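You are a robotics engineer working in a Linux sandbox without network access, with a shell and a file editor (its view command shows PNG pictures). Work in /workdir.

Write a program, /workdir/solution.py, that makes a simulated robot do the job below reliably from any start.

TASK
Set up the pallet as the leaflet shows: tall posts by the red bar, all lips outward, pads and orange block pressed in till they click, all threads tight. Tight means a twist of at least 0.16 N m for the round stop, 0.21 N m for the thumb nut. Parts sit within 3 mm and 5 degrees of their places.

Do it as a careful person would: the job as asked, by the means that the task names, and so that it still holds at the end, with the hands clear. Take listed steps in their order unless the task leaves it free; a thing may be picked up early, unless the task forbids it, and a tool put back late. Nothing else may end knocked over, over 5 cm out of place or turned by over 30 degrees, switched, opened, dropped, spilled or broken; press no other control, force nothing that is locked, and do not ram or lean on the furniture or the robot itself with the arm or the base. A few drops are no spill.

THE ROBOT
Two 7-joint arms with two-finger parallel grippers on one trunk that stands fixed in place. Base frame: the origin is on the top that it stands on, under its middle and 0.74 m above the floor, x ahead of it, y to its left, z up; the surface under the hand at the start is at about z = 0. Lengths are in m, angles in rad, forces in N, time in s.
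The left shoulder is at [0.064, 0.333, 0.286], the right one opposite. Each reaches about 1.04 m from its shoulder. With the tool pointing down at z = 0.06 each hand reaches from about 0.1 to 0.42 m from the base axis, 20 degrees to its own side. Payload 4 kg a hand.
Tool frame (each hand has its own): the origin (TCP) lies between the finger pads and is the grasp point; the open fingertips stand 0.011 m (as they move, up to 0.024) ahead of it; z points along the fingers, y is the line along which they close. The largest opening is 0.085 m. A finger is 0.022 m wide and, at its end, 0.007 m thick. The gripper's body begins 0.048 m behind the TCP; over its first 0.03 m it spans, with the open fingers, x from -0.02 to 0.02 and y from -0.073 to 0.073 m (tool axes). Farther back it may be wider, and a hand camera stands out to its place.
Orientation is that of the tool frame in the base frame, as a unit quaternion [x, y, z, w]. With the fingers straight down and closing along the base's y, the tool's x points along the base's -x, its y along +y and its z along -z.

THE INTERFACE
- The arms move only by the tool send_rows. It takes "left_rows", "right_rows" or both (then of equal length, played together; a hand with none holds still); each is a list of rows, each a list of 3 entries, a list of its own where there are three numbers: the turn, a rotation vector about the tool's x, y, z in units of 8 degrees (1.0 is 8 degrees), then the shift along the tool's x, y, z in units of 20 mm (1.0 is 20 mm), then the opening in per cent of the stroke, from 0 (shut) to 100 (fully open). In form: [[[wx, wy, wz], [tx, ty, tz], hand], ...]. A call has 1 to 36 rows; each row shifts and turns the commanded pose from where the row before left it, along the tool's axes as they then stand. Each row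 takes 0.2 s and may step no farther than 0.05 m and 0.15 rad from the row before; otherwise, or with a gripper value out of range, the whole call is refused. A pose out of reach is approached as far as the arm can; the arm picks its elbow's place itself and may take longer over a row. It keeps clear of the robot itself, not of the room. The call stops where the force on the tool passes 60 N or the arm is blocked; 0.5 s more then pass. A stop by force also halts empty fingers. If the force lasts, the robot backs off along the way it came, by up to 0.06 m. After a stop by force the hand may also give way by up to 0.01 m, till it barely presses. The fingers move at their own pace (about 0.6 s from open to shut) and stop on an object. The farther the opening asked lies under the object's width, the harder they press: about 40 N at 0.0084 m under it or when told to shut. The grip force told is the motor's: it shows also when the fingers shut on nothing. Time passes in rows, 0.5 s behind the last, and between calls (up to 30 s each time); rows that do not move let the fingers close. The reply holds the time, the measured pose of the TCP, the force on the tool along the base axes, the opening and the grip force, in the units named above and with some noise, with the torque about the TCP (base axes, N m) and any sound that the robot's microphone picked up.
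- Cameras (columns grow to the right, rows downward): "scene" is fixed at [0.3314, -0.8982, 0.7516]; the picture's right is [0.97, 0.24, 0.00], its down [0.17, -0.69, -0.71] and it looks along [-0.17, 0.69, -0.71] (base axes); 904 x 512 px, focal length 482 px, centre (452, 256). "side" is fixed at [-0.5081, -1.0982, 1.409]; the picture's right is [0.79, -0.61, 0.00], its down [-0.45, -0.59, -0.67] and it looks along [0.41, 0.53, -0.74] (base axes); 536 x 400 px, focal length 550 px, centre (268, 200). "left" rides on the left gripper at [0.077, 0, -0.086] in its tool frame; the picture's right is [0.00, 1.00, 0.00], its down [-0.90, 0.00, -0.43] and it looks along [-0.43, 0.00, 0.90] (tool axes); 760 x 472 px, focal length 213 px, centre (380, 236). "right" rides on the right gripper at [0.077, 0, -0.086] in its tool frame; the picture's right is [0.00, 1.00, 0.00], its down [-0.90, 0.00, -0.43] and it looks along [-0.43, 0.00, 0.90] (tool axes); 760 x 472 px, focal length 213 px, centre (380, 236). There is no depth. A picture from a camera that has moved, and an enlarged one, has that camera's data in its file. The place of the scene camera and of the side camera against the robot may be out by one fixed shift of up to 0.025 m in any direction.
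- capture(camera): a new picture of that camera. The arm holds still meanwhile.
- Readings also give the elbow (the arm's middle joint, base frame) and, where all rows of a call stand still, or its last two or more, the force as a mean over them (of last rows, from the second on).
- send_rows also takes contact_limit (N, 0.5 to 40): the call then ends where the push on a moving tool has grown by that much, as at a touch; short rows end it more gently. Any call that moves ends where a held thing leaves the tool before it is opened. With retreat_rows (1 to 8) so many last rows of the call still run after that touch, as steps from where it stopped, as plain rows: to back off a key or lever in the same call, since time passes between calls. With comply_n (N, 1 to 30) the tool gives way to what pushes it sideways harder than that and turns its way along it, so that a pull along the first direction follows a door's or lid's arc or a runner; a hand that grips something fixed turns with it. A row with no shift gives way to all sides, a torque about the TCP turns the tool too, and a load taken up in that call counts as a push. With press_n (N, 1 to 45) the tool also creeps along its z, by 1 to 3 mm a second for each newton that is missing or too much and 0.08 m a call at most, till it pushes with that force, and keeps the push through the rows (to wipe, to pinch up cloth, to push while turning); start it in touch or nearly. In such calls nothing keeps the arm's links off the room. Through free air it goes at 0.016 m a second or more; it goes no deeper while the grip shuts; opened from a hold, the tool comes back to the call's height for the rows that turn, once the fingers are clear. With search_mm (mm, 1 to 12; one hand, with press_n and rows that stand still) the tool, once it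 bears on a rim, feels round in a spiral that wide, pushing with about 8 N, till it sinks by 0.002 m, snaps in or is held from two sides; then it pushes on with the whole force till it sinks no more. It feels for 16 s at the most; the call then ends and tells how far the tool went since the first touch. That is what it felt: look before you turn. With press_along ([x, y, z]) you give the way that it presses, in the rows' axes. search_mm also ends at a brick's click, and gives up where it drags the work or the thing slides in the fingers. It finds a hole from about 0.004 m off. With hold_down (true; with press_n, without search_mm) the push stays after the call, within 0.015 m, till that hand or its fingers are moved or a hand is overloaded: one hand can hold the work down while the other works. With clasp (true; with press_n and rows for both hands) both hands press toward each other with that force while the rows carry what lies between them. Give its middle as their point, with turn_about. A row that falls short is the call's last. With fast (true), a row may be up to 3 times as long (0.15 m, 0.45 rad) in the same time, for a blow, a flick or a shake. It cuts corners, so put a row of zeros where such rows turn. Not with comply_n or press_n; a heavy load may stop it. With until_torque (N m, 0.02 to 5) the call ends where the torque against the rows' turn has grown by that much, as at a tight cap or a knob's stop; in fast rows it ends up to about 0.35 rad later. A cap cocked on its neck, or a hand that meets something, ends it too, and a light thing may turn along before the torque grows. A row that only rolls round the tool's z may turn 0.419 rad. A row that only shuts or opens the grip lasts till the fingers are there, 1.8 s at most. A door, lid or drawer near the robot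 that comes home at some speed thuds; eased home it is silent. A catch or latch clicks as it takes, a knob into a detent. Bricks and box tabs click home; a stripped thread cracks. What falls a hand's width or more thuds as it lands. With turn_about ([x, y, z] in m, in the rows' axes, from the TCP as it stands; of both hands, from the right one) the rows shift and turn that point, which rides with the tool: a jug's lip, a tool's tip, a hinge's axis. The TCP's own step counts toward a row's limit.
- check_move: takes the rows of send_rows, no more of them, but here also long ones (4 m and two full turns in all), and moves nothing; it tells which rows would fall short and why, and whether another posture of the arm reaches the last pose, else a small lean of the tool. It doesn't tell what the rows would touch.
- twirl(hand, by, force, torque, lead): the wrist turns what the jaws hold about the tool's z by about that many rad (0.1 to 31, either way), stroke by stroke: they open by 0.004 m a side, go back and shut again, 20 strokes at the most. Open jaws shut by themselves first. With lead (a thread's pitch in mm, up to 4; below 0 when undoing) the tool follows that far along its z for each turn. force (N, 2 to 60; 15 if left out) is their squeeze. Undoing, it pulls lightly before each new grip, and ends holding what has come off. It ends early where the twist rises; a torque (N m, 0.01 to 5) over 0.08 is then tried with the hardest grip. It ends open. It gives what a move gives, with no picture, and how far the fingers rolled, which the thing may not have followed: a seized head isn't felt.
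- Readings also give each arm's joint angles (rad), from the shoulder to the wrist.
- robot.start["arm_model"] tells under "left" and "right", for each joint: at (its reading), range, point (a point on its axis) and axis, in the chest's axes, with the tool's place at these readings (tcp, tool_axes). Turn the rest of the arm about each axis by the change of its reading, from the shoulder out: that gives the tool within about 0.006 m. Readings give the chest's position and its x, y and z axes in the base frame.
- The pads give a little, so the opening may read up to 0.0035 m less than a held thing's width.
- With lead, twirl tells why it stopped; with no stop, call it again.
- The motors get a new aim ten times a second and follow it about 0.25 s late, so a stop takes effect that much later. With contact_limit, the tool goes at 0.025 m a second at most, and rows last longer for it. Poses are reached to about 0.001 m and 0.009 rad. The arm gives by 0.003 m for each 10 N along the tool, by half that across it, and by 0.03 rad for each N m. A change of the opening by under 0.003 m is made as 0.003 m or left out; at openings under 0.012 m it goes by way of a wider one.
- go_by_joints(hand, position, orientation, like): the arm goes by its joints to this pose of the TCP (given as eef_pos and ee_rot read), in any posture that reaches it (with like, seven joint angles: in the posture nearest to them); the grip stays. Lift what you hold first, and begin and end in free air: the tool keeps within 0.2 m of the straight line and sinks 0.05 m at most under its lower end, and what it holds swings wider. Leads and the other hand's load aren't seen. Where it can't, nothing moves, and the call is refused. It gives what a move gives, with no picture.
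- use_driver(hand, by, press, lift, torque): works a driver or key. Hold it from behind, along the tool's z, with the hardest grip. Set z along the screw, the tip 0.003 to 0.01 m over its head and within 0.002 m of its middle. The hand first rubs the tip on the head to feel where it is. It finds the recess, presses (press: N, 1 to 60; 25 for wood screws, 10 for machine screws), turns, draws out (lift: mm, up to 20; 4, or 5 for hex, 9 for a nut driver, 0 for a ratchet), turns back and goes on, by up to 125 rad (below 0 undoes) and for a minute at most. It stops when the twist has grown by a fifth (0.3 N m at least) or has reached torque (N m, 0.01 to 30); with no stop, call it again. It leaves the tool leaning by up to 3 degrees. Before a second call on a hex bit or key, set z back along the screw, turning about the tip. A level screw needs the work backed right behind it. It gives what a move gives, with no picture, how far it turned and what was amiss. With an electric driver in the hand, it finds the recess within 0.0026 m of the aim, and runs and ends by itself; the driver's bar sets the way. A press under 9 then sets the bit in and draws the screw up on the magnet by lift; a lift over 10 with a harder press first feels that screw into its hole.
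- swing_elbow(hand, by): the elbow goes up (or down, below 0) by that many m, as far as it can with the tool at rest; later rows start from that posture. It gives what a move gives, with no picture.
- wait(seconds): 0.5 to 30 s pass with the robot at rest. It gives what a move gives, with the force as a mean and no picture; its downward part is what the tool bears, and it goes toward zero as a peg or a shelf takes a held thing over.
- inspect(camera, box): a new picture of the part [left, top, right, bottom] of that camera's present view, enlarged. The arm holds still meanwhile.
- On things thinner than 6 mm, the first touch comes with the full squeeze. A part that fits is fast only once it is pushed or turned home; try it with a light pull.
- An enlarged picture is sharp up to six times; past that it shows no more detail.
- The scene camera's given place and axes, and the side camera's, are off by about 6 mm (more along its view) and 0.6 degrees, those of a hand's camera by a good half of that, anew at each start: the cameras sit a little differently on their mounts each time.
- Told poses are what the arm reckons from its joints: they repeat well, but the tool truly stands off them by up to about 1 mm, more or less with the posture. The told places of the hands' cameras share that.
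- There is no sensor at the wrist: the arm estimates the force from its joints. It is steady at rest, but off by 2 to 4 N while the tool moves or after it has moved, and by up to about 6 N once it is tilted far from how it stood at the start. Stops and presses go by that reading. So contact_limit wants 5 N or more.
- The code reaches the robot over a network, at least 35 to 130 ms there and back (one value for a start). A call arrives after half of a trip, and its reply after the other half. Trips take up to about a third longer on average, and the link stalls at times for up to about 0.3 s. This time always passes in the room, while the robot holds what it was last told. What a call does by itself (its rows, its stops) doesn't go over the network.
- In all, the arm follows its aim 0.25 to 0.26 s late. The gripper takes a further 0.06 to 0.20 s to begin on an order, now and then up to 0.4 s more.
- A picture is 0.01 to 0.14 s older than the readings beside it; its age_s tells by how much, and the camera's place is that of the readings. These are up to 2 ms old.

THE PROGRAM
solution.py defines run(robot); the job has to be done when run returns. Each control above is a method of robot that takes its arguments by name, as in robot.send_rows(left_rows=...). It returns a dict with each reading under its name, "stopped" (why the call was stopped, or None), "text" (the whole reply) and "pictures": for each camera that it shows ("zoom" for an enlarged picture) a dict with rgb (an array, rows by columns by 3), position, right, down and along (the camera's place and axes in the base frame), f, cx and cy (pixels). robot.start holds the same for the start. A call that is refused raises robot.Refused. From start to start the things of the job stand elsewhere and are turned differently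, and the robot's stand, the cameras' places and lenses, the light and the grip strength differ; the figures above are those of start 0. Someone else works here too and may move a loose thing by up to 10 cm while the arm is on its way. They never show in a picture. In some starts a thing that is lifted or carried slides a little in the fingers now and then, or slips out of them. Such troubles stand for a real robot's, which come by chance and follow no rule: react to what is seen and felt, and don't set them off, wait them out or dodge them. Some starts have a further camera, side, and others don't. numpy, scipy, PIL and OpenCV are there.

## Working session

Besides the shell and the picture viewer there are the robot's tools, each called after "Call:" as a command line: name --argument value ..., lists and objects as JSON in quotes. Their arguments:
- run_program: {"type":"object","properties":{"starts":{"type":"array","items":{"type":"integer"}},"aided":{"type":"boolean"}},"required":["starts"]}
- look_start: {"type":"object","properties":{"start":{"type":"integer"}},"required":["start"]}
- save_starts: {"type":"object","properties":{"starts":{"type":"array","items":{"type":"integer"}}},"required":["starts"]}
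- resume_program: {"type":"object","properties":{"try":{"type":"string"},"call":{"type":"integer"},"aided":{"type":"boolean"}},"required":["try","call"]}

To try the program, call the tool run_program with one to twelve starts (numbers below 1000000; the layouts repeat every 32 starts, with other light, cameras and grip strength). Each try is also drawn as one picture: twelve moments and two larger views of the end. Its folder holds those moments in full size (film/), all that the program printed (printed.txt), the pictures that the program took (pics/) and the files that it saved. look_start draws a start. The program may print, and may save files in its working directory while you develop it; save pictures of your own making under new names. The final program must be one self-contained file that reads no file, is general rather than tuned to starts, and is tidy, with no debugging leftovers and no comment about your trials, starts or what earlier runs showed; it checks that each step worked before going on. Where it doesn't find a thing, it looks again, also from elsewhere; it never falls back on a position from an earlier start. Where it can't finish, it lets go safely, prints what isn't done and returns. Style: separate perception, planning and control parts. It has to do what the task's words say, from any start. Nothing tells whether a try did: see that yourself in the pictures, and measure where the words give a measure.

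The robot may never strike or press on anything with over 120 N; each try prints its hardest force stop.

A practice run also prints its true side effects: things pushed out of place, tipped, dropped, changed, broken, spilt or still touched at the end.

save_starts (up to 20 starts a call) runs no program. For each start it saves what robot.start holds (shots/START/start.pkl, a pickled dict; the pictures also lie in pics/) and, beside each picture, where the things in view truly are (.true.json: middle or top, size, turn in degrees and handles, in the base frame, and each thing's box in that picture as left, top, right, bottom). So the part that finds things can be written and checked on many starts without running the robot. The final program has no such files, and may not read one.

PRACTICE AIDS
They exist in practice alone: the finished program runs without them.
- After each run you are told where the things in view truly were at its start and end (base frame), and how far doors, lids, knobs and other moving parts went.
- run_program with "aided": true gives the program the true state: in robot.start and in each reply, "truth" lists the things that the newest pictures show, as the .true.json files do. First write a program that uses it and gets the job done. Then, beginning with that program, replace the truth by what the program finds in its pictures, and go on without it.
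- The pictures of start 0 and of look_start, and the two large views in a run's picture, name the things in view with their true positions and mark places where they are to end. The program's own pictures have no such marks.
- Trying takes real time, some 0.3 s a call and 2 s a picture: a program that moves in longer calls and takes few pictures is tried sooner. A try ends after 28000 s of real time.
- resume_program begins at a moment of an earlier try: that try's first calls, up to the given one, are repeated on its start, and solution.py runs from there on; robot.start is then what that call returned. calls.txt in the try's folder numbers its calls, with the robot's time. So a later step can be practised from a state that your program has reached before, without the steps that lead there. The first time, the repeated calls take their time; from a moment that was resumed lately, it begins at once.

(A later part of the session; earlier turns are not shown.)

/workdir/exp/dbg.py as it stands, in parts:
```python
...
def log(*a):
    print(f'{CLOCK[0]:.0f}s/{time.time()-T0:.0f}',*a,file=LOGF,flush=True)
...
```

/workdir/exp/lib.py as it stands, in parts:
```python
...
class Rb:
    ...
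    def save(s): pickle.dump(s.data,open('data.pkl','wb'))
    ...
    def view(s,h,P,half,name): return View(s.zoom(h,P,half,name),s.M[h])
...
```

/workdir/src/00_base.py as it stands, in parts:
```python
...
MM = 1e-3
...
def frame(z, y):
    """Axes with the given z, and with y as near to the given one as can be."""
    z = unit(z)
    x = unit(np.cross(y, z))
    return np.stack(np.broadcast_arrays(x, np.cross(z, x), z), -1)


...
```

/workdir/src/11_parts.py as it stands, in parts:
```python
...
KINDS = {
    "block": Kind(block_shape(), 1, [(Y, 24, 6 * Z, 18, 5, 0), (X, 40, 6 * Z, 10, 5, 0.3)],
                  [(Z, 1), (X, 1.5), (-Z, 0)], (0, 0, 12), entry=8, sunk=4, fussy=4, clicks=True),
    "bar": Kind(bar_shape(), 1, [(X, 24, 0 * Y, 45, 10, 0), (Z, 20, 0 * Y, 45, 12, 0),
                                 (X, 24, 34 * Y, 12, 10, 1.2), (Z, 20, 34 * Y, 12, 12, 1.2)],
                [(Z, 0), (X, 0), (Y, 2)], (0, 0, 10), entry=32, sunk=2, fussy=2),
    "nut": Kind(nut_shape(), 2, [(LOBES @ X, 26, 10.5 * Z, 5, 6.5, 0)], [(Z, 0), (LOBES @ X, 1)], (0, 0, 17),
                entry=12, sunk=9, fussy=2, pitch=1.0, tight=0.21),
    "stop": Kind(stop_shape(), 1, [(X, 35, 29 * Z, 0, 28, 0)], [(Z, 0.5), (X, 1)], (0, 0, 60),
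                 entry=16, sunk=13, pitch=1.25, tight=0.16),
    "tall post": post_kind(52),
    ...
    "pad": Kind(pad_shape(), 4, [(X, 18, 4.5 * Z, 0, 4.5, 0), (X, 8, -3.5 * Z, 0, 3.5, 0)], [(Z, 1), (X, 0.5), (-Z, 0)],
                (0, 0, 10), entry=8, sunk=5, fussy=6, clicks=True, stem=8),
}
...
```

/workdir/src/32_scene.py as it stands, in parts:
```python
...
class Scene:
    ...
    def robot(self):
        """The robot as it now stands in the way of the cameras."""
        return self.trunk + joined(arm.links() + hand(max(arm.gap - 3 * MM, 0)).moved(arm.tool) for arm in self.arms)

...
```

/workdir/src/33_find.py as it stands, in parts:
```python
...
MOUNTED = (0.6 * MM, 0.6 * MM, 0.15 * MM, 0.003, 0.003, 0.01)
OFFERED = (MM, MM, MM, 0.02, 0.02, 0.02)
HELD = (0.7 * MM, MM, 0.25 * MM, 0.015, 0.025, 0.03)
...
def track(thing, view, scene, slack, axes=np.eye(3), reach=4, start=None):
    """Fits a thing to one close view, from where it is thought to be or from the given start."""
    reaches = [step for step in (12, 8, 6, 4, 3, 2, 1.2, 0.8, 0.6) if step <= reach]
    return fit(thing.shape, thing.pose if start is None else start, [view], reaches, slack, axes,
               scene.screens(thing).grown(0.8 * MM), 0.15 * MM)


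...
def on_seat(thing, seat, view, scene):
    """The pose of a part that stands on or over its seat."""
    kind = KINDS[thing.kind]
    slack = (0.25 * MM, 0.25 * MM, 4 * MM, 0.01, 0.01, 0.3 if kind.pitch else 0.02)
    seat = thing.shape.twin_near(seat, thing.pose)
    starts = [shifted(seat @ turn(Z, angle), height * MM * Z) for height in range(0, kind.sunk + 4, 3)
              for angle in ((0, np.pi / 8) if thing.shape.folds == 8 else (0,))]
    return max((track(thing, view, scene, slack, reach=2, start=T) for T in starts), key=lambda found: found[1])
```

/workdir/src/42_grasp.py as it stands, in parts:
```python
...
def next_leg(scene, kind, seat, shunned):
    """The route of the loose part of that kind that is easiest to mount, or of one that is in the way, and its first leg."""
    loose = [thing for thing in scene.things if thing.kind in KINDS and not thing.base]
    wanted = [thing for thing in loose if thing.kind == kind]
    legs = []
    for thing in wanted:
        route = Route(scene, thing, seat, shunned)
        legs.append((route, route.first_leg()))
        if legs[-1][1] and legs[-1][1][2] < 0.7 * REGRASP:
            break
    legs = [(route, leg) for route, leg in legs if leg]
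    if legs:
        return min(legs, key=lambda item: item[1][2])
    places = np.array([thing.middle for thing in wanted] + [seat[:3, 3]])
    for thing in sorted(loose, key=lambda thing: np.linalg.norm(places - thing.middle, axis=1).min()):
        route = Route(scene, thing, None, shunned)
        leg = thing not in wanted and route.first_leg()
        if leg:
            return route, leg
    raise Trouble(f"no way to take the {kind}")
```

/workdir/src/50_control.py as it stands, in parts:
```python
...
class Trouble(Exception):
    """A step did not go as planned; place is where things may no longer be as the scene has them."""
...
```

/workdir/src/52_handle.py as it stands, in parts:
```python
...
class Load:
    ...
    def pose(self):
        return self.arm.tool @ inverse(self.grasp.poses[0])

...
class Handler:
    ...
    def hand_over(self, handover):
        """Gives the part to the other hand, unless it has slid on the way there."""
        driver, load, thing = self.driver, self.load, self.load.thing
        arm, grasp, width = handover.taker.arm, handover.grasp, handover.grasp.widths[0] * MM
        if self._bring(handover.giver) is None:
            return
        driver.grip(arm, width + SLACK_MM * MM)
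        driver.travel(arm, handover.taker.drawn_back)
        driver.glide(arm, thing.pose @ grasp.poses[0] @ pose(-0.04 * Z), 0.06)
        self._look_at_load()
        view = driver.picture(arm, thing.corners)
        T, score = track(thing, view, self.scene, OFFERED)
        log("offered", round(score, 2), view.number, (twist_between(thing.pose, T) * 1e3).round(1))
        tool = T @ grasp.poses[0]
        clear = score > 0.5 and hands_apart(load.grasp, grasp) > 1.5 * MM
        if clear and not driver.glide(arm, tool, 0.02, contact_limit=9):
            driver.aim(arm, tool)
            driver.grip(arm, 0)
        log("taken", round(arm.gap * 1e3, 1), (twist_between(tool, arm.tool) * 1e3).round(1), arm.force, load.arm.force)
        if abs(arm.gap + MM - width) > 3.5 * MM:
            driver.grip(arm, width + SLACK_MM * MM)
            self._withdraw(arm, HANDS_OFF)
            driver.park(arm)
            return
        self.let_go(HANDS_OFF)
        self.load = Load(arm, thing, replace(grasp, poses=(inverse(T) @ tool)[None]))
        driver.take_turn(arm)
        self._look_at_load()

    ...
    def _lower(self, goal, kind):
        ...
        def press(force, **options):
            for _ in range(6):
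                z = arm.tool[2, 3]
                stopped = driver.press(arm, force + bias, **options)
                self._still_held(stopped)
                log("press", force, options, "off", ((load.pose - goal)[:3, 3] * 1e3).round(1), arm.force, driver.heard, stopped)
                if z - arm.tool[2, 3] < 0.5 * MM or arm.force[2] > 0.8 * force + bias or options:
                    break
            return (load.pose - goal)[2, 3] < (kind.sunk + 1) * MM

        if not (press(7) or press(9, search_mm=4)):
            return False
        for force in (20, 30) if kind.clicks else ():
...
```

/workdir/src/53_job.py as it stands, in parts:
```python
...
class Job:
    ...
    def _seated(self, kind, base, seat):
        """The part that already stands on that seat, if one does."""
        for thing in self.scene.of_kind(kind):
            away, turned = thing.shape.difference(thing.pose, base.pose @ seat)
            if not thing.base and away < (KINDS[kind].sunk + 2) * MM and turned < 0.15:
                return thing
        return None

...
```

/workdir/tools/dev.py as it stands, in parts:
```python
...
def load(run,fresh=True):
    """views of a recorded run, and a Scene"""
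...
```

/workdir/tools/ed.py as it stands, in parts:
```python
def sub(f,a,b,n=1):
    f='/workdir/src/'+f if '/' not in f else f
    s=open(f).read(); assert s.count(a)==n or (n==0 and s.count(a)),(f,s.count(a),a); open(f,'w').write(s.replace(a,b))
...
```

```bash
cd /workdir && export PYTHONPATH=$PYTHONPATH:tools OMP_NUM_THREADS=1; for s in 34 40 4 24; do python3 tools/lg.py "023_start$s" -a | awk '/===== pad/{f=1} f' | grep -v 'locate\|press 7\|firm' | tail -40; done; cat tools/v.py
```

```text
292 ===== pad
292 plan left Meeting cost 4.5 grasp [0. -0. -26.5][0. 0. -90.] 0.4 pick 0.0
307 descent None [0. -0.1 0.6 4. -0.8 0.2] [-0.7 -0.7 0.5]
309 gripped pad 0.0 [-0.71 -0.02 -0.17] 21.2
313 TROUBLE pad the pad is not where it was
330 large? leaflet 0 0
330 large? deck 372 393
330 large? pad board 235 258
330 large? post holder 0 0
330 spots [('blue', [88, -40, 10])]
341 found pad 0.85 [85.7 -41.2 10.][180. 0. 102.8] [92, 93, 94]
341 plan left [418.8 60.4 10.][180. 0. 90.] cost 10.3 grasp [0. -4.5 -19.3][0. -30. -90.] 0.6 pick 0.6
355 descent None [-1. 1.2 0.5 -1.7 -2.2 2.2] [-0.8 -1.3 0.8]
358 gripped pad 17.2 [-0.5 -1.03 0.29] 29.3
361 in hand 0.75 97 [-1.1 1. -0.1 2.8 0.2 -6.6] 17.2
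366 in hand 0.59 98 [0.3 -1. 0. 0.1 4.6 -0.7] 17.2
368 stopped stopped in row 3 (left hand): the force on the tool changed by as much as was asked; the commanded pose now lies on the row's line, as far along as the tool got 0
369 TROUBLE pad the pad is not where it was
384 large? leaflet 181 247
384 large? deck 176 193
384 large? pad board 401 434
384 large? post holder 0 0
384 spots [('blue', [419, 63, 11])]
396 found pad 0.85 [418.5 63.2 10.][180. 0. -97.2] [101, 102, 103]
396 plan left Meeting cost 4.5 grasp [0. -0. -26.5][0. 0. -90.] 0.4 pick 0.0
407 descent None [0.5 -0. -0.1 -1.1 2.5 2.6] [-0.4 0.6 0.4]
409 gripped pad 7.5 [-0.2 0.22 -0.28] 29.9
412 in hand 0.55 106 [-0.2 -0.7 -0. 0.5 3.5 -0.2] 7.5
420 in hand 0.8 107 [0.6 -1.1 0. 1.7 -0.8 -0.1] 7.5
435 in hand 0.79 108 [-0. -0. 0. 0.5 -2.3 0.] 7.5
435 offered 0.7 109 [-2. 0.1 -1.7 2. -3.4 -0.6]
440 taken 17.2 [0. -0.3 0.2 -5.7 -3.3 1.2] [-1.53 -1.59 -4.35] [-0.77 -0.9 -2.02]
450 in hand 0.7 110 [0.1 0.3 0.1 0.4 3.8 -0.1] 17.2
450 refused right [0.32 1.08 -0.06 1.83 -1.87 1.57 -2.71] [0.76 0.82 -0.03 1.64 -0.93 1.36 -0.31] [460.8 130.9 213.8][79.2 -53.2 -168.9] [178.7 133.5 170.3][-150.9 53.8 10.6]
473 in hand 0.73 111 [-1.9 0.1 -0.2 0.1 10. 0.1] 17.2
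475 in hand 0.75 112 [-0.5 0.1 -0. 0.1 2.3 0.] 17.2
478 in hand 0.81 114 [0.3 0.3 0. 0.2 2.8 -0.] 17.2
486 press 20 {} off [0.3 0.6 -0.1] [-1.92 -4.79 18.59] snap None
491 on seat pad 0.91 115 [0.2 -0. 0.3 -0.8 0.5 -1570.6]
497 end 344 MB cpu 54
273 ===== pad
273 plan right Meeting cost 6.1 grasp [0. -9.9 -26.1][0. -45. -90.] 0.9 pick 1.1
295 descent None [-0.7 -0.4 0.2 -1.2 -3.6 2.5] [-1.8 -0.4 0.]
297 gripped pad 7.7 [-2.03 0.38 0.36] 29.0
301 in hand 0.74 88 [-0.5 0.5 -0. -1.6 0.3 4.9] 7.7
301 refused right [-0.32 0.63 0.01 2.27 -0.13 1.03 -0.03] [-0.75 0.89 -0.46 2.12 -0.98 0.94 2.78] [173.3 -332.5 101.6][-180. 45. -27.4] [415.7 -194.8 145.][178.6 -66.9 87.3]
315 hop right dq 0.81 dp 0.6 [-0.4 0.4 -0.7 -0. 0.8 -0.4 -0.8] None
315 off the way False
316 in hand 0.72 89 [1.2 0.8 0.1 0.3 1.6 -2.] 7.7
326 in hand 0.73 90 [0.1 0.1 0. 0.4 5.3 -2.3] 7.7
326 offered 0.82 91 [1.3 0.2 -0.2 1.9 -0.5 0.2]
332 taken 17.7 [-0.3 -0.3 -0.6 2.2 -3.6 6.3] [2.08 1.57 1.52] [-4.89 0.79 0.06]
346 in hand 0.82 92 [0.7 0.1 0.1 0. -1.9 0.1] 17.2
355 in hand 0.81 93 [0.1 0.6 0. 0.4 0.6 -0.] 17.2
358 in hand 0.84 95 [-0.1 -0. 0. 0.3 1.6 -0.2] 17.2
366 press 20 {} off [0.1 0.3 0.] [-0.66 3.98 19.11] snap None
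372 on seat pad 0.91 96 [0.1 -0. 0.2 -0.3 0.1 -1570.3]
378 end 360 MB cpu 43
311 ===== pad
311 plan left [342. 50.6 9.][45. -90. 0.] cost 9.4 grasp [0. -17.9 -1.5][-90. 90. 0.] 0.0 pick 0.5
331 descent None [0.1 0.1 -0.3 -1.4 -5.1 -3.4] [0.8 2.8 0.2]
333 gripped pad 17.2 [1.27 2.71 -0.36] 26.7
337 in hand 0.75 97 [-0.9 0.6 -0.1 -0. 3.1 -1.4] 17.2
342 in hand 0.75 98 [-0.7 -0.3 -0.1 0. 1. -3.] 17.2
344 put [-1.1 0. -0.4 2.3 -1.4 4.6] [1.5 1.6 -0.2]
349 plan left Meeting cost 4.3 grasp [0. -18. -12.5][-90. -90. 0.] 0.2 pick 0.0
365 descent None [1. -0.2 -0.1 1.1 -7.2 4.7] [2.8 1.5 -0.5]
368 gripped pad 7.7 [1.43 2.12 -0.8] 26.5
371 in hand 0.9 103 [-0.2 -0.1 1.8 -0.8 88.2 15.9] 7.7
386 in hand 0.85 104 [-0.2 -0.6 0. -0.4 0.9 6.2] 7.7
398 in hand 0.84 105 [0.1 -0.1 0. -0.4 0.4 3.9] 7.7
398 offered 0.84 106 [0.9 -1.6 -1. 2.3 3. 0.4]
404 taken 16.7 [0.3 0.7 -0. 2. 2.2 2.3] [-0.38 0.51 2.68] [-0.02 -0.84 0.48]
414 in hand 0.84 107 [-0.8 -0.4 -0.1 -0.2 0.2 -0.1] 17.2
426 in hand 0.82 108 [-0.7 1. -0.1 0.5 0.1 0.] 17.2
429 in hand 0.83 110 [0.4 0.1 0. 0.1 -4. -0.2] 17.2
437 press 20 {} off [0.3 1.5 4.5] [-1.6 -3.98 21.03] None
439 press 30 {} off [3.2 0.4 -3.9] [1.53 -9.75 27.64] None
445 on seat pad 0.52 111 [0.1 -0.1 8. 1.1 -0.8 3141.4]
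451 push 8 [0.3 0.4 -1.3] [-1.05 -3.27 4.33]
454 push 22 [0.2 1.3 -7.8] [-2.6 -3.79 18.53] snap
456 on seat pad 0.89 112 [0.1 -0.1 0.3 -0.1 0.7 -0.2]
463 end 363 MB cpu 49
290 ===== pad
290 plan right [374.1 -21.2 9.][0. -90. 0.] cost 8.9 grasp [0. -17.9 8.5][-90. -90. 0.] 0.0 pick 0.1
313 descent None [0.2 -0.1 0.4 -1.6 -1.7 5.6] [0.7 0.6 2.3]
316 gripped pad 17.2 [0.42 -0.05 0.07] 30.7
319 in hand 0.77 89 [-0.4 1.1 -0. 0. 14. 4.8] 17.2
331 in hand 0.82 90 [-0.9 -1.7 -0.1 -0.1 14.7 -3.4] 17.2
333 in hand 0.84 91 [-0. 0. 0. -0. 11.8 0.6] 17.2
336 put [-0.5 -0.9 0.2 -4.4 3.9 0.5] [0.8 -0.6 -0.5]
340 plan right Meeting cost 4.3 grasp [0. -18. -12.5][-90. -90. 0.] 0.2 pick 0.0
348 descent None [0.8 0.4 -0.1 -3.7 8.3 1.8] [1.9 -0.2 1.4]
350 gripped pad 7.4 [1.91 0.17 0.12] 29.7
354 in hand 0.82 96 [0.7 -1.7 0.1 -0.2 14.1 -6.5] 7.4
359 in hand 0.85 97 [-0.5 0.1 0. -0.2 12.7 -2.5] 7.4
371 in hand 0.86 98 [-0. 0. 0.1 -0.3 10.4 -2.5] 7.4
371 offered 0.89 99 [0.8 -1.5 -1.2 2. 6.1 -0.3]
376 taken 17.2 [-0.2 -0.2 0.7 -4.8 1.5 1.9] [1.51 -1.48 0.01] [1.02 -0.32 -0.69]
386 in hand 0.81 100 [-0.7 -0.3 -0.1 -0.2 -0. 0.] 17.2
392 in hand 0.83 101 [-0.9 0.6 -0.1 0.3 0.9 0.1] 17.2
395 in hand 0.86 103 [-0.3 0.2 -0.1 0. -0.6 -0.] 17.9
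403 press 20 {} off [0.5 -0.1 -1.8] [0.26 6.74 18.08] snap None
408 on seat pad 0.91 104 [0. -0. 0. 0.3 0.1 3141.4]
415 end 319 MB cpu 45
"""v.py run cols scale n1 n2 ... -> view/v.png : recorded views"""
import sys,pickle,cv2,numpy as np
from PIL import Image
run,cols,scale=sys.argv[1],int(sys.argv[2]),float(sys.argv[3])
d=pickle.load(open(f'/workdir/runs/{run}/rec.pkl','rb')); ims=[]
for n in sys.argv[4:]:
    r=d['rec'][int(n)]; im=cv2.imdecode(r['pic']['rgb'],1); im=cv2.resize(im,(int(760*scale),int(472*scale)),interpolation=cv2.INTER_AREA)
    cv2.putText(im,f"{n} t{r['time']:.0f} gap {r['arms'][r['camera']=='right'][2]*1e3:.0f}",(3,14),0,0.45,(255,255,0),1,cv2.LINE_AA); ims.append(im)
while len(ims)%cols: ims.append(ims[0]*0)
Image.fromarray(np.vstack([np.hstack(ims[k:k+cols]) for k in range(0,len(ims),cols)])).save('/workdir/view/v.png')
```

```bash
cd /workdir && export PYTHONPATH=$PYTHONPATH:tools OMP_NUM_THREADS=1 && python3 tools/lg.py "023_start4" 400 460 -a;  python3 tools/lg.py "023_start24" 395 410 -a; python3 tools/lg.py "023_start34" 292 370 -a | grep -v large; python3 tools/v.py 023_start4 4 0.45 103 105 106 107 108 110 111 112; cp view/v.png view/v1.png;  python3 tools/v.py 023_start34 4 0.45 86 87 95 96 97 98 106 109
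```

```text
## 023_start4
404 taken 16.7 [0.3 0.7 -0. 2. 2.2 2.3] [-0.38 0.51 2.68] [-0.02 -0.84 0.48]
414 in hand 0.84 107 [-0.8 -0.4 -0.1 -0.2 0.2 -0.1] 17.2
426 firm 0.82 0.7 slid 0.84 [0.2 0.9 1.2]
426 in hand 0.82 108 [-0.7 1. -0.1 0.5 0.1 0.] 17.2
426 locate deck 0.93 109 [0.1 -0.1 0.9 -0.2 -0.4 0.4]
426 locate post 0.75 [0.3 0.1 -0. 0. 0.1 2.4]
429 in hand 0.83 110 [0.4 0.1 0. 0.1 -4. -0.2] 17.2
429 locate deck 0.92 110 [-0.1 -0.2 0.8 0.1 -0.9 -0.3]
429 locate post 0.73 [0.1 0.1 -0. -0.3 0. 1.9]
433 press 7 {} off [-0.1 1. 4.7] [-1.06 -0.74 6.23] None
435 press 7 {} off [0.1 1.4 4.7] [-1.23 -0.78 8.91] None
437 press 20 {} off [0.3 1.5 4.5] [-1.6 -3.98 21.03] None
439 press 30 {} off [3.2 0.4 -3.9] [1.53 -9.75 27.64] None
445 locate deck 0.92 111 [0.2 0.1 0.7 -0.2 -0.7 -0.5]
445 locate post 0.71 [0.2 0.3 -0. -0.6 0. 0.6]
445 on seat pad 0.52 111 [0.1 -0.1 8. 1.1 -0.8 3141.4]
451 push 8 [0.3 0.4 -1.3] [-1.05 -3.27 4.33]
454 push 22 [0.2 1.3 -7.8] [-2.6 -3.79 18.53] snap
456 locate deck 0.92 112 [-0.3 -0.1 0.8 -0.2 -0.5 0.2]
456 locate post 0.8 [0.1 -0.3 -0. 0.2 0. 0.8]
456 on seat pad 0.89 112 [0.1 -0.1 0.3 -0.1 0.7 -0.2]
## 023_start24
395 in hand 0.86 103 [-0.3 0.2 -0.1 0. -0.6 -0.] 17.9
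395 locate deck 0.9 103 [-0.2 0.6 -0. 0. 0.2 0.3]
395 locate post 0.76 [-0.4 -0. -0. -0.8 -0.1 2.]
399 press 7 {} off [0.6 -0.6 -0.2] [0.71 1.56 3.62] None
401 press 7 {} off [0.6 -0.6 -0.3] [0.44 2.64 6.77] None
403 press 20 {} off [0.5 -0.1 -1.8] [0.26 6.74 18.08] snap None
408 locate deck 0.89 104 [0.1 -0.3 0.1 0.2 0.1 -0.6]
408 locate post 0.83 [-0.5 0.3 -0. -1. -0.1 1.3]
408 on seat pad 0.91 104 [0. -0. 0. 0.3 0.1 3141.4]
## 023_start34
292 locate deck 0.91 87 [-0. 0.2 0.1 -0.1 0.1 -0.]
292 on seat short post 0.91 87 [-0.1 -0.1 -1.3 -0.7 -3.4 -0.6]
292 ===== pad
292 plan left Meeting cost 4.5 grasp [0. -0. -26.5][0. 0. -90.] 0.4 pick 0.0
303 confirm pad 0.77 89 [0. 0.2 -0. -0.8 3.8 0.9]
307 descent None [0. -0.1 0.6 4. -0.8 0.2] [-0.7 -0.7 0.5]
309 gripped pad 0.0 [-0.71 -0.02 -0.17] 21.2
313 TROUBLE pad the pad is not where it was
330 spots [('blue', [88, -40, 10])]
341 found pad 0.85 [85.7 -41.2 10.][180. 0. 102.8] [92, 93, 94]
341 plan left [418.8 60.4 10.][180. 0. 90.] cost 10.3 grasp [0. -4.5 -19.3][0. -30. -90.] 0.6 pick 0.6
352 confirm pad 0.8 96 [0.8 -0.5 -0.1 0.6 2.1 1.8]
355 descent None [-1. 1.2 0.5 -1.7 -2.2 2.2] [-0.8 -1.3 0.8]
358 gripped pad 17.2 [-0.5 -1.03 0.29] 29.3
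361 firm 0.75 1.1 slid 0.71 [-0.9 -0.5 1.3]
361 in hand 0.75 97 [-1.1 1. -0.1 2.8 0.2 -6.6] 17.2
366 firm 0.59 0.3 slid 0.63 [-2.1 -3.9 -3.4]
366 in hand 0.59 98 [0.3 -1. 0. 0.1 4.6 -0.7] 17.2
368 stopped stopped in row 3 (left hand): the force on the tool changed by as much as was asked; the commanded pose now lies on the row's line, as far along as the tool got 0
369 TROUBLE pad the pad is not where it was
```

View /workdir/view/v1.png

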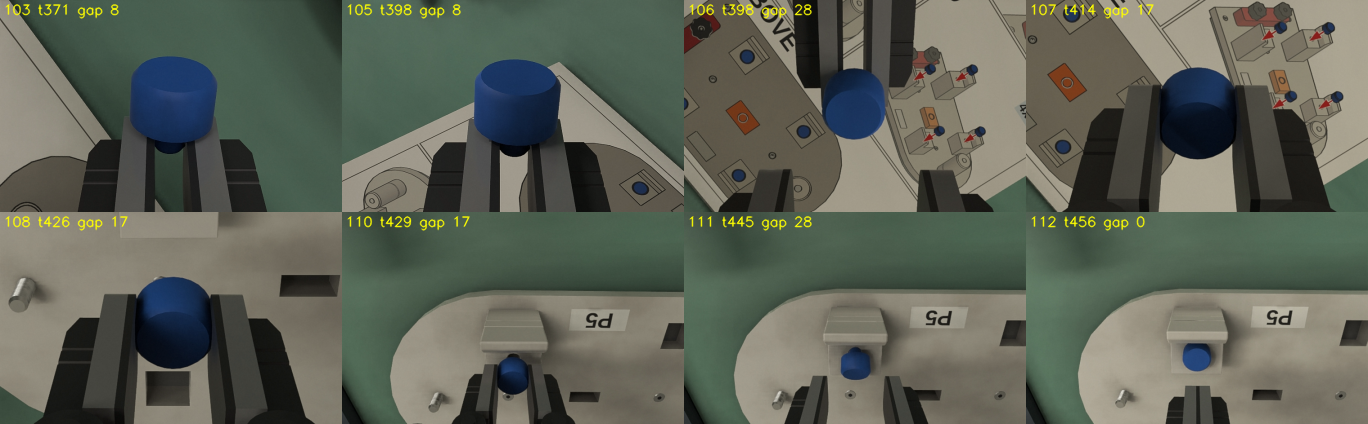

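View /workdir/view/v.png

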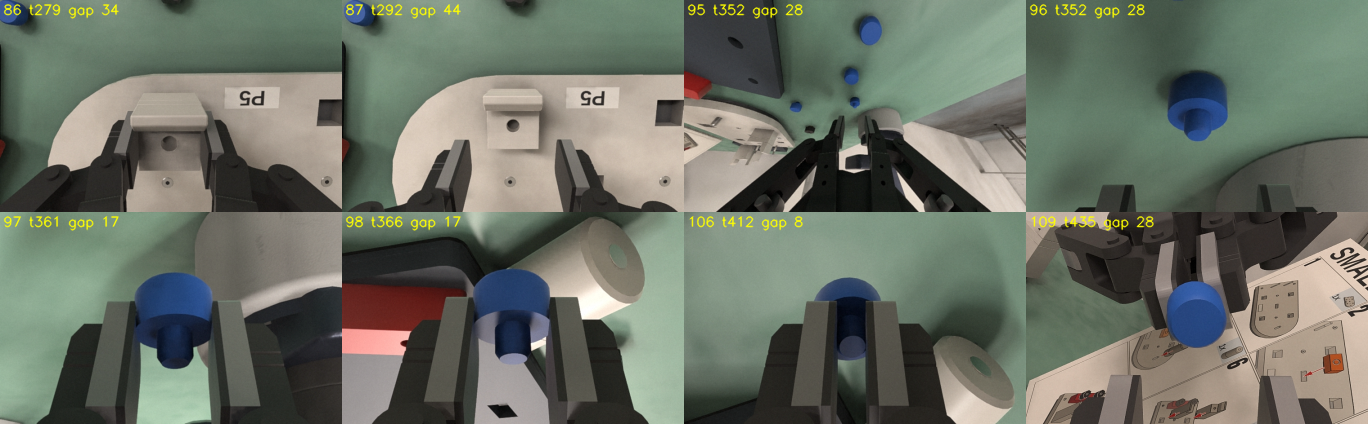

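```bash
cd /workdir && cat > /tmp/st.py <<'EOF'
import glob,re,collections,numpy as np
R=collections.defaultdict(list); S=collections.defaultdict(list); N=collections.defaultdict(list)
for f in sorted(glob.glob('runs/01[45]_*/log.txt')+glob.glob('runs/02[23]_*/log.txt')):
    kind=None; last=None
    for l in open(f):
        if '=====' in l: kind=l.split('===== ')[1].strip()
        m=re.search(r'press (\d+) (\{.*\}) off \[(.*?)\]',l)
        if m:
            v=[float(x) for x in m[3].split()]
            if m[1]=='7': last=v[2]
            else:
                if last is not None: R[kind].append(last); last=None
                if 'search' in m[2]: S[kind].append(v[2])
                if 'snap' in l: N[kind].append((m[1],v[2]))
        elif last is not None: R[kind].append(last); last=None
for k in R: print(k,sorted(R[k]),'\n   search',S[k],'\n   snap',collections.Counter(a for a,b in N[k]),sorted(b for a,b in N[k]))
EOF
python3 /tmp/st.py
```

```text
block [-0.5, -0.3, -0.3, -0.1, 0.0, 0.3, 0.5, 0.6, 0.7, 0.7, 0.8, 0.9, 0.9, 1.1, 1.3, 4.5] 
   search [] 
   snap Counter({'20': 15}) [-1.9, -1.3, -1.3, -1.2, -1.2, -1.0, -0.5, -0.5, -0.5, -0.4, -0.4, -0.3, -0.3, -0.1, 0.3]
bar [-0.6, -0.5, -0.4, -0.3, -0.3, -0.2, 1.3, 19.8, 19.9, 20.4, 20.5, 20.5, 20.6, 20.7, 20.8, 21.6] 
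   search [-0.7, -1.0, -0.6, -0.3, 0.2, -0.8, -0.3, 1.4, -0.8] 
   snap Counter() []
nut [3.0, 4.7, 5.0, 5.1, 5.2, 5.2, 5.3, 5.3, 5.5, 5.5, 5.5, 5.6, 5.7, 5.7, 5.7, 5.8, 5.8, 5.9, 5.9, 5.9, 5.9, 6.0, 6.1, 6.2, 6.3, 6.4, 6.4, 6.5, 6.7, 11.8, 12.5, 15.4] 
   search [5.7, 8.2, 4.9] 
   snap Counter() []
stop [4.9, 4.9, 5.0, 5.2, 5.4, 5.4, 5.5, 5.5, 5.7, 6.3, 6.4, 15.8, 16.0, 16.0, 16.3, 17.0] 
   search [5.8, 5.5, 5.3, 5.2, 4.9] 
   snap Counter() []
tall post [-1.8, -1.0, -0.9, -0.7, -0.6, -0.6, -0.6, -0.6, -0.5, -0.5, -0.5, -0.5, -0.4, -0.4, -0.4, -0.3, -0.3, -0.3, -0.3, -0.2, -0.2, -0.1, -0.1, -0.1, 0.1, 0.3, 0.3, 8.4, 8.5, 9.3, 10.4, 10.7] 
   search [-2.8, -1.9, -0.9, -2.3, -0.3] 
   snap Counter() []
short post [-1.3, -1.1, -0.8, -0.8, -0.8, -0.8, -0.7, -0.6, -0.6, -0.5, -0.5, -0.4, -0.4, -0.4, -0.3, -0.3, -0.3, -0.3, -0.2, -0.2, -0.2, -0.2, -0.2, -0.0, 0.0, 0.0, 0.1, 0.1, 0.1, 0.1, 0.2, 0.3, 0.4, 0.4, 0.4, 0.6] 
   search [] 
   snap Counter() []
pad [-5.8, -4.3, -1.5, -0.3, -0.3, -0.3, 0.2, 0.2, 0.4, 0.5, 0.6, 0.9, 0.9, 1.0, 1.0, 1.1, 1.1, 1.1, 1.2, 1.2, 1.3, 1.4, 1.4, 1.4, 1.4, 1.4, 1.4, 1.4, 1.4, 1.4, 1.5, 1.5, 1.6, 1.6, 1.6, 1.6, 1.6, 1.6, 1.6, 1.6, 1.6, 1.7, 1.7, 1.8, 1.8, 1.8, 1.8, 1.8, 1.8, 1.9, 1.9, 1.9, 1.9, 1.9, 1.9, 1.9, 2.0, 2.1, 2.1, 2.6, 4.7, 5.7, 6.7, 6.9, 8.2, 9.0] 
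   search [1.6, 3.8, 3.1, 0.5] 
   snap Counter({'20': 62, '30': 2, '9': 1}) [-7.1, -5.3, -2.6, -1.8, -1.4, -1.1, -1.0, -0.9, -0.8, -0.7, -0.7, -0.6, -0.5, -0.5, -0.5, -0.2, -0.1, -0.1, 0.0, -0.0, 0.0, 0.1, 0.1, 0.1, 0.1, 0.1, 0.1, 0.1, 0.2, 0.2, 0.2, 0.2, 0.3, 0.3, 0.3, 0.3, 0.3, 0.3, 0.4, 0.4, 0.4, 0.5, 0.5, 0.5, 0.5, 0.5, 0.5, 0.5, 0.6, 0.6, 0.6, 0.6, 0.6, 0.6, 0.6, 0.6, 0.7, 0.7, 0.7, 0.8, 0.8, 0.8, 0.8, 0.8, 1.8]
```

```bash
cd /workdir && awk '$0 ~ /30[0-9]\.[0-9]/' runs/023_start34/calls.txt | cut -c1-150 | head -20; cp solution.py /tmp/keep.py; cat > solution.py <<'EOF'
from PIL import Image
def run(robot):
    r=robot.inspect(camera='left',box=[230,140,530,400])
    Image.fromarray(r['pictures']['zoom']['rgb']).save('before_grip.png')
EOF
```

```text
195 302.3 s go_by_joints
196 303.4 s wait
197 303.4 s inspect
198 303.5 s inspect
199 304.5 s send_rows
200 306.6 s send_rows
201 307.5 s send_rows
202 308.3 s send_rows
203 309.4 s send_rows
```

Call:
resume_program --try "023_start34" --call 200

```text
start 34: the program ran to its end; ended at 307 s after 1 calls; force stops 0; side effects: none; picture: runs/024_start34/film.png
truly, at the start (base frame, m): pallet deck middle [0.285, 0.206, 0.03], turned -82.0 degrees; tall post middle [0.37, 0.64, 0.042], turned -126.0 degrees; tall post middle [0.357, 0.442, 0.048], turned -86.0 degrees; short post middle [0.228, 0.611, 0.031], turned 12.0 degrees; short post middle [0.057, 0.48, 0.031], turned -145.0 degrees; end bar middle [0.326, -0.013, 0.024], turned -111.0 degrees; rest pad middle [0.168, -0.036, 0.009], turned 100.0 degrees; rest pad middle [0.179, 0.017, 0.009], turned 27.0 degrees; rest pad middle [0.118, -0.093, 0.009], turned -43.0 degrees; rest pad middle [0.125, -0.143, 0.009],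 turned 21.0 degrees; data block middle [0.186, -0.245, 0.01], turned 47.0 degrees; round stop middle [0.415, -0.022, 0.018], turned 34.0 degrees; thumb nut middle [0.416, -0.124, 0.009], turned 157.0 degrees; thumb nut middle [0.142, 0.134, 0.009], turned 160.0 degrees; dowels bin middle [0.663, 0.66, 0.363], turned -90.0 degrees; leaflet middle [0.565, 0.246, 0.133], turned -83.0 degrees
truly, at the end (base frame, m): pallet deck middle [0.285, 0.206, 0.03], turned -82.0 degrees; tall post middle [0.37, 0.64, 0.042], turned -126.0 degrees; tall post middle [0.357, 0.442, 0.048], turned -86.0 degrees; short post middle [0.237, 0.146, 0.045], turned 98.0 degrees; short post middle [0.057, 0.48, 0.031], turned -145.0 degrees; end bar middle [0.326, -0.013, 0.024], turned -111.0 degrees; rest pad middle [0.086, -0.041, 0.009], turned 102.0 degrees; rest pad middle [0.179, 0.017, 0.009], turned 27.0 degrees; rest pad middle [0.118, -0.093, 0.009], turned -43.0 degrees; rest pad middle [0.125, -0.143, 0.009], turned 21.0 degrees; data block middle [0.186, -0.245, 0.01], turned 47.0 degrees; round stop middle [0.415, -0.022, 0.018], turned 34.0 degrees; thumb nut middle [0.416, -0.124, 0.009], turned 157.0 degrees; thumb nut middle [0.142, 0.134, 0.009], turned 160.0 degrees; pad board middle [0.29, -0.105, 0.007], turned -90.0 degrees; bushes bin middle [0.663, -0.26, 0.363], turned -90.0 degrees
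```

```bash
cd /workdir && export PYTHONPATH=$PYTHONPATH:tools OMP_NUM_THREADS=1 && cat > /tmp/e.py <<'EOF'
from ed import *
sub('11_parts.py','entry=8, sunk=4, fussy=4','entry=8, sunk=2, fussy=4')
sub('11_parts.py','entry=12, sunk=9,','entry=12, sunk=7,')
sub('11_parts.py','entry=16, sunk=13,','entry=16, sunk=8,')
sub('11_parts.py','entry=8, sunk=5, fussy=6','entry=8, sunk=2, fussy=6')
sub('33_find.py','for height in range(0, kind.sunk + 4, 3)','for height in range(0, min(kind.entry, 12) + 1, 3)')
sub('53_job.py','(KINDS[kind].sunk + 2) * MM','(KINDS[kind].sunk + 4) * MM')
sub('52_handle.py','''            return (load.pose - goal)[2, 3] < (kind.sunk + 1) * MM

        if not (press(7) or press(9, search_mm=4)):
''','''            return (load.pose - goal)[2, 3] / MM - kind.sunk

        if press(7) > 1 and press(9, search_mm=4) > 3.5:
''')
sub('33_find.py','OFFERED = (MM, MM, MM, 0.02, 0.02, 0.02)','OFFERED = (1.5 * MM, 1.5 * MM, 0.1 * MM, 0.02, 0.02, 0.02)')
sub('52_handle.py','track(thing, view, self.scene, OFFERED)','track(thing, view, self.scene, OFFERED, frame(thing.middle - view.eye, view.pose[:3, 1]))')
sub('42_grasp.py','''raise Trouble(f"no way to take the {kind}")''','''raise Trouble(f"no way to take the {kind}", places[0])''')
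EOF
python3 /tmp/e.py; python3 tools/build.py exp/dbg.py,exp/full.py
```

```text
2561 lines
```

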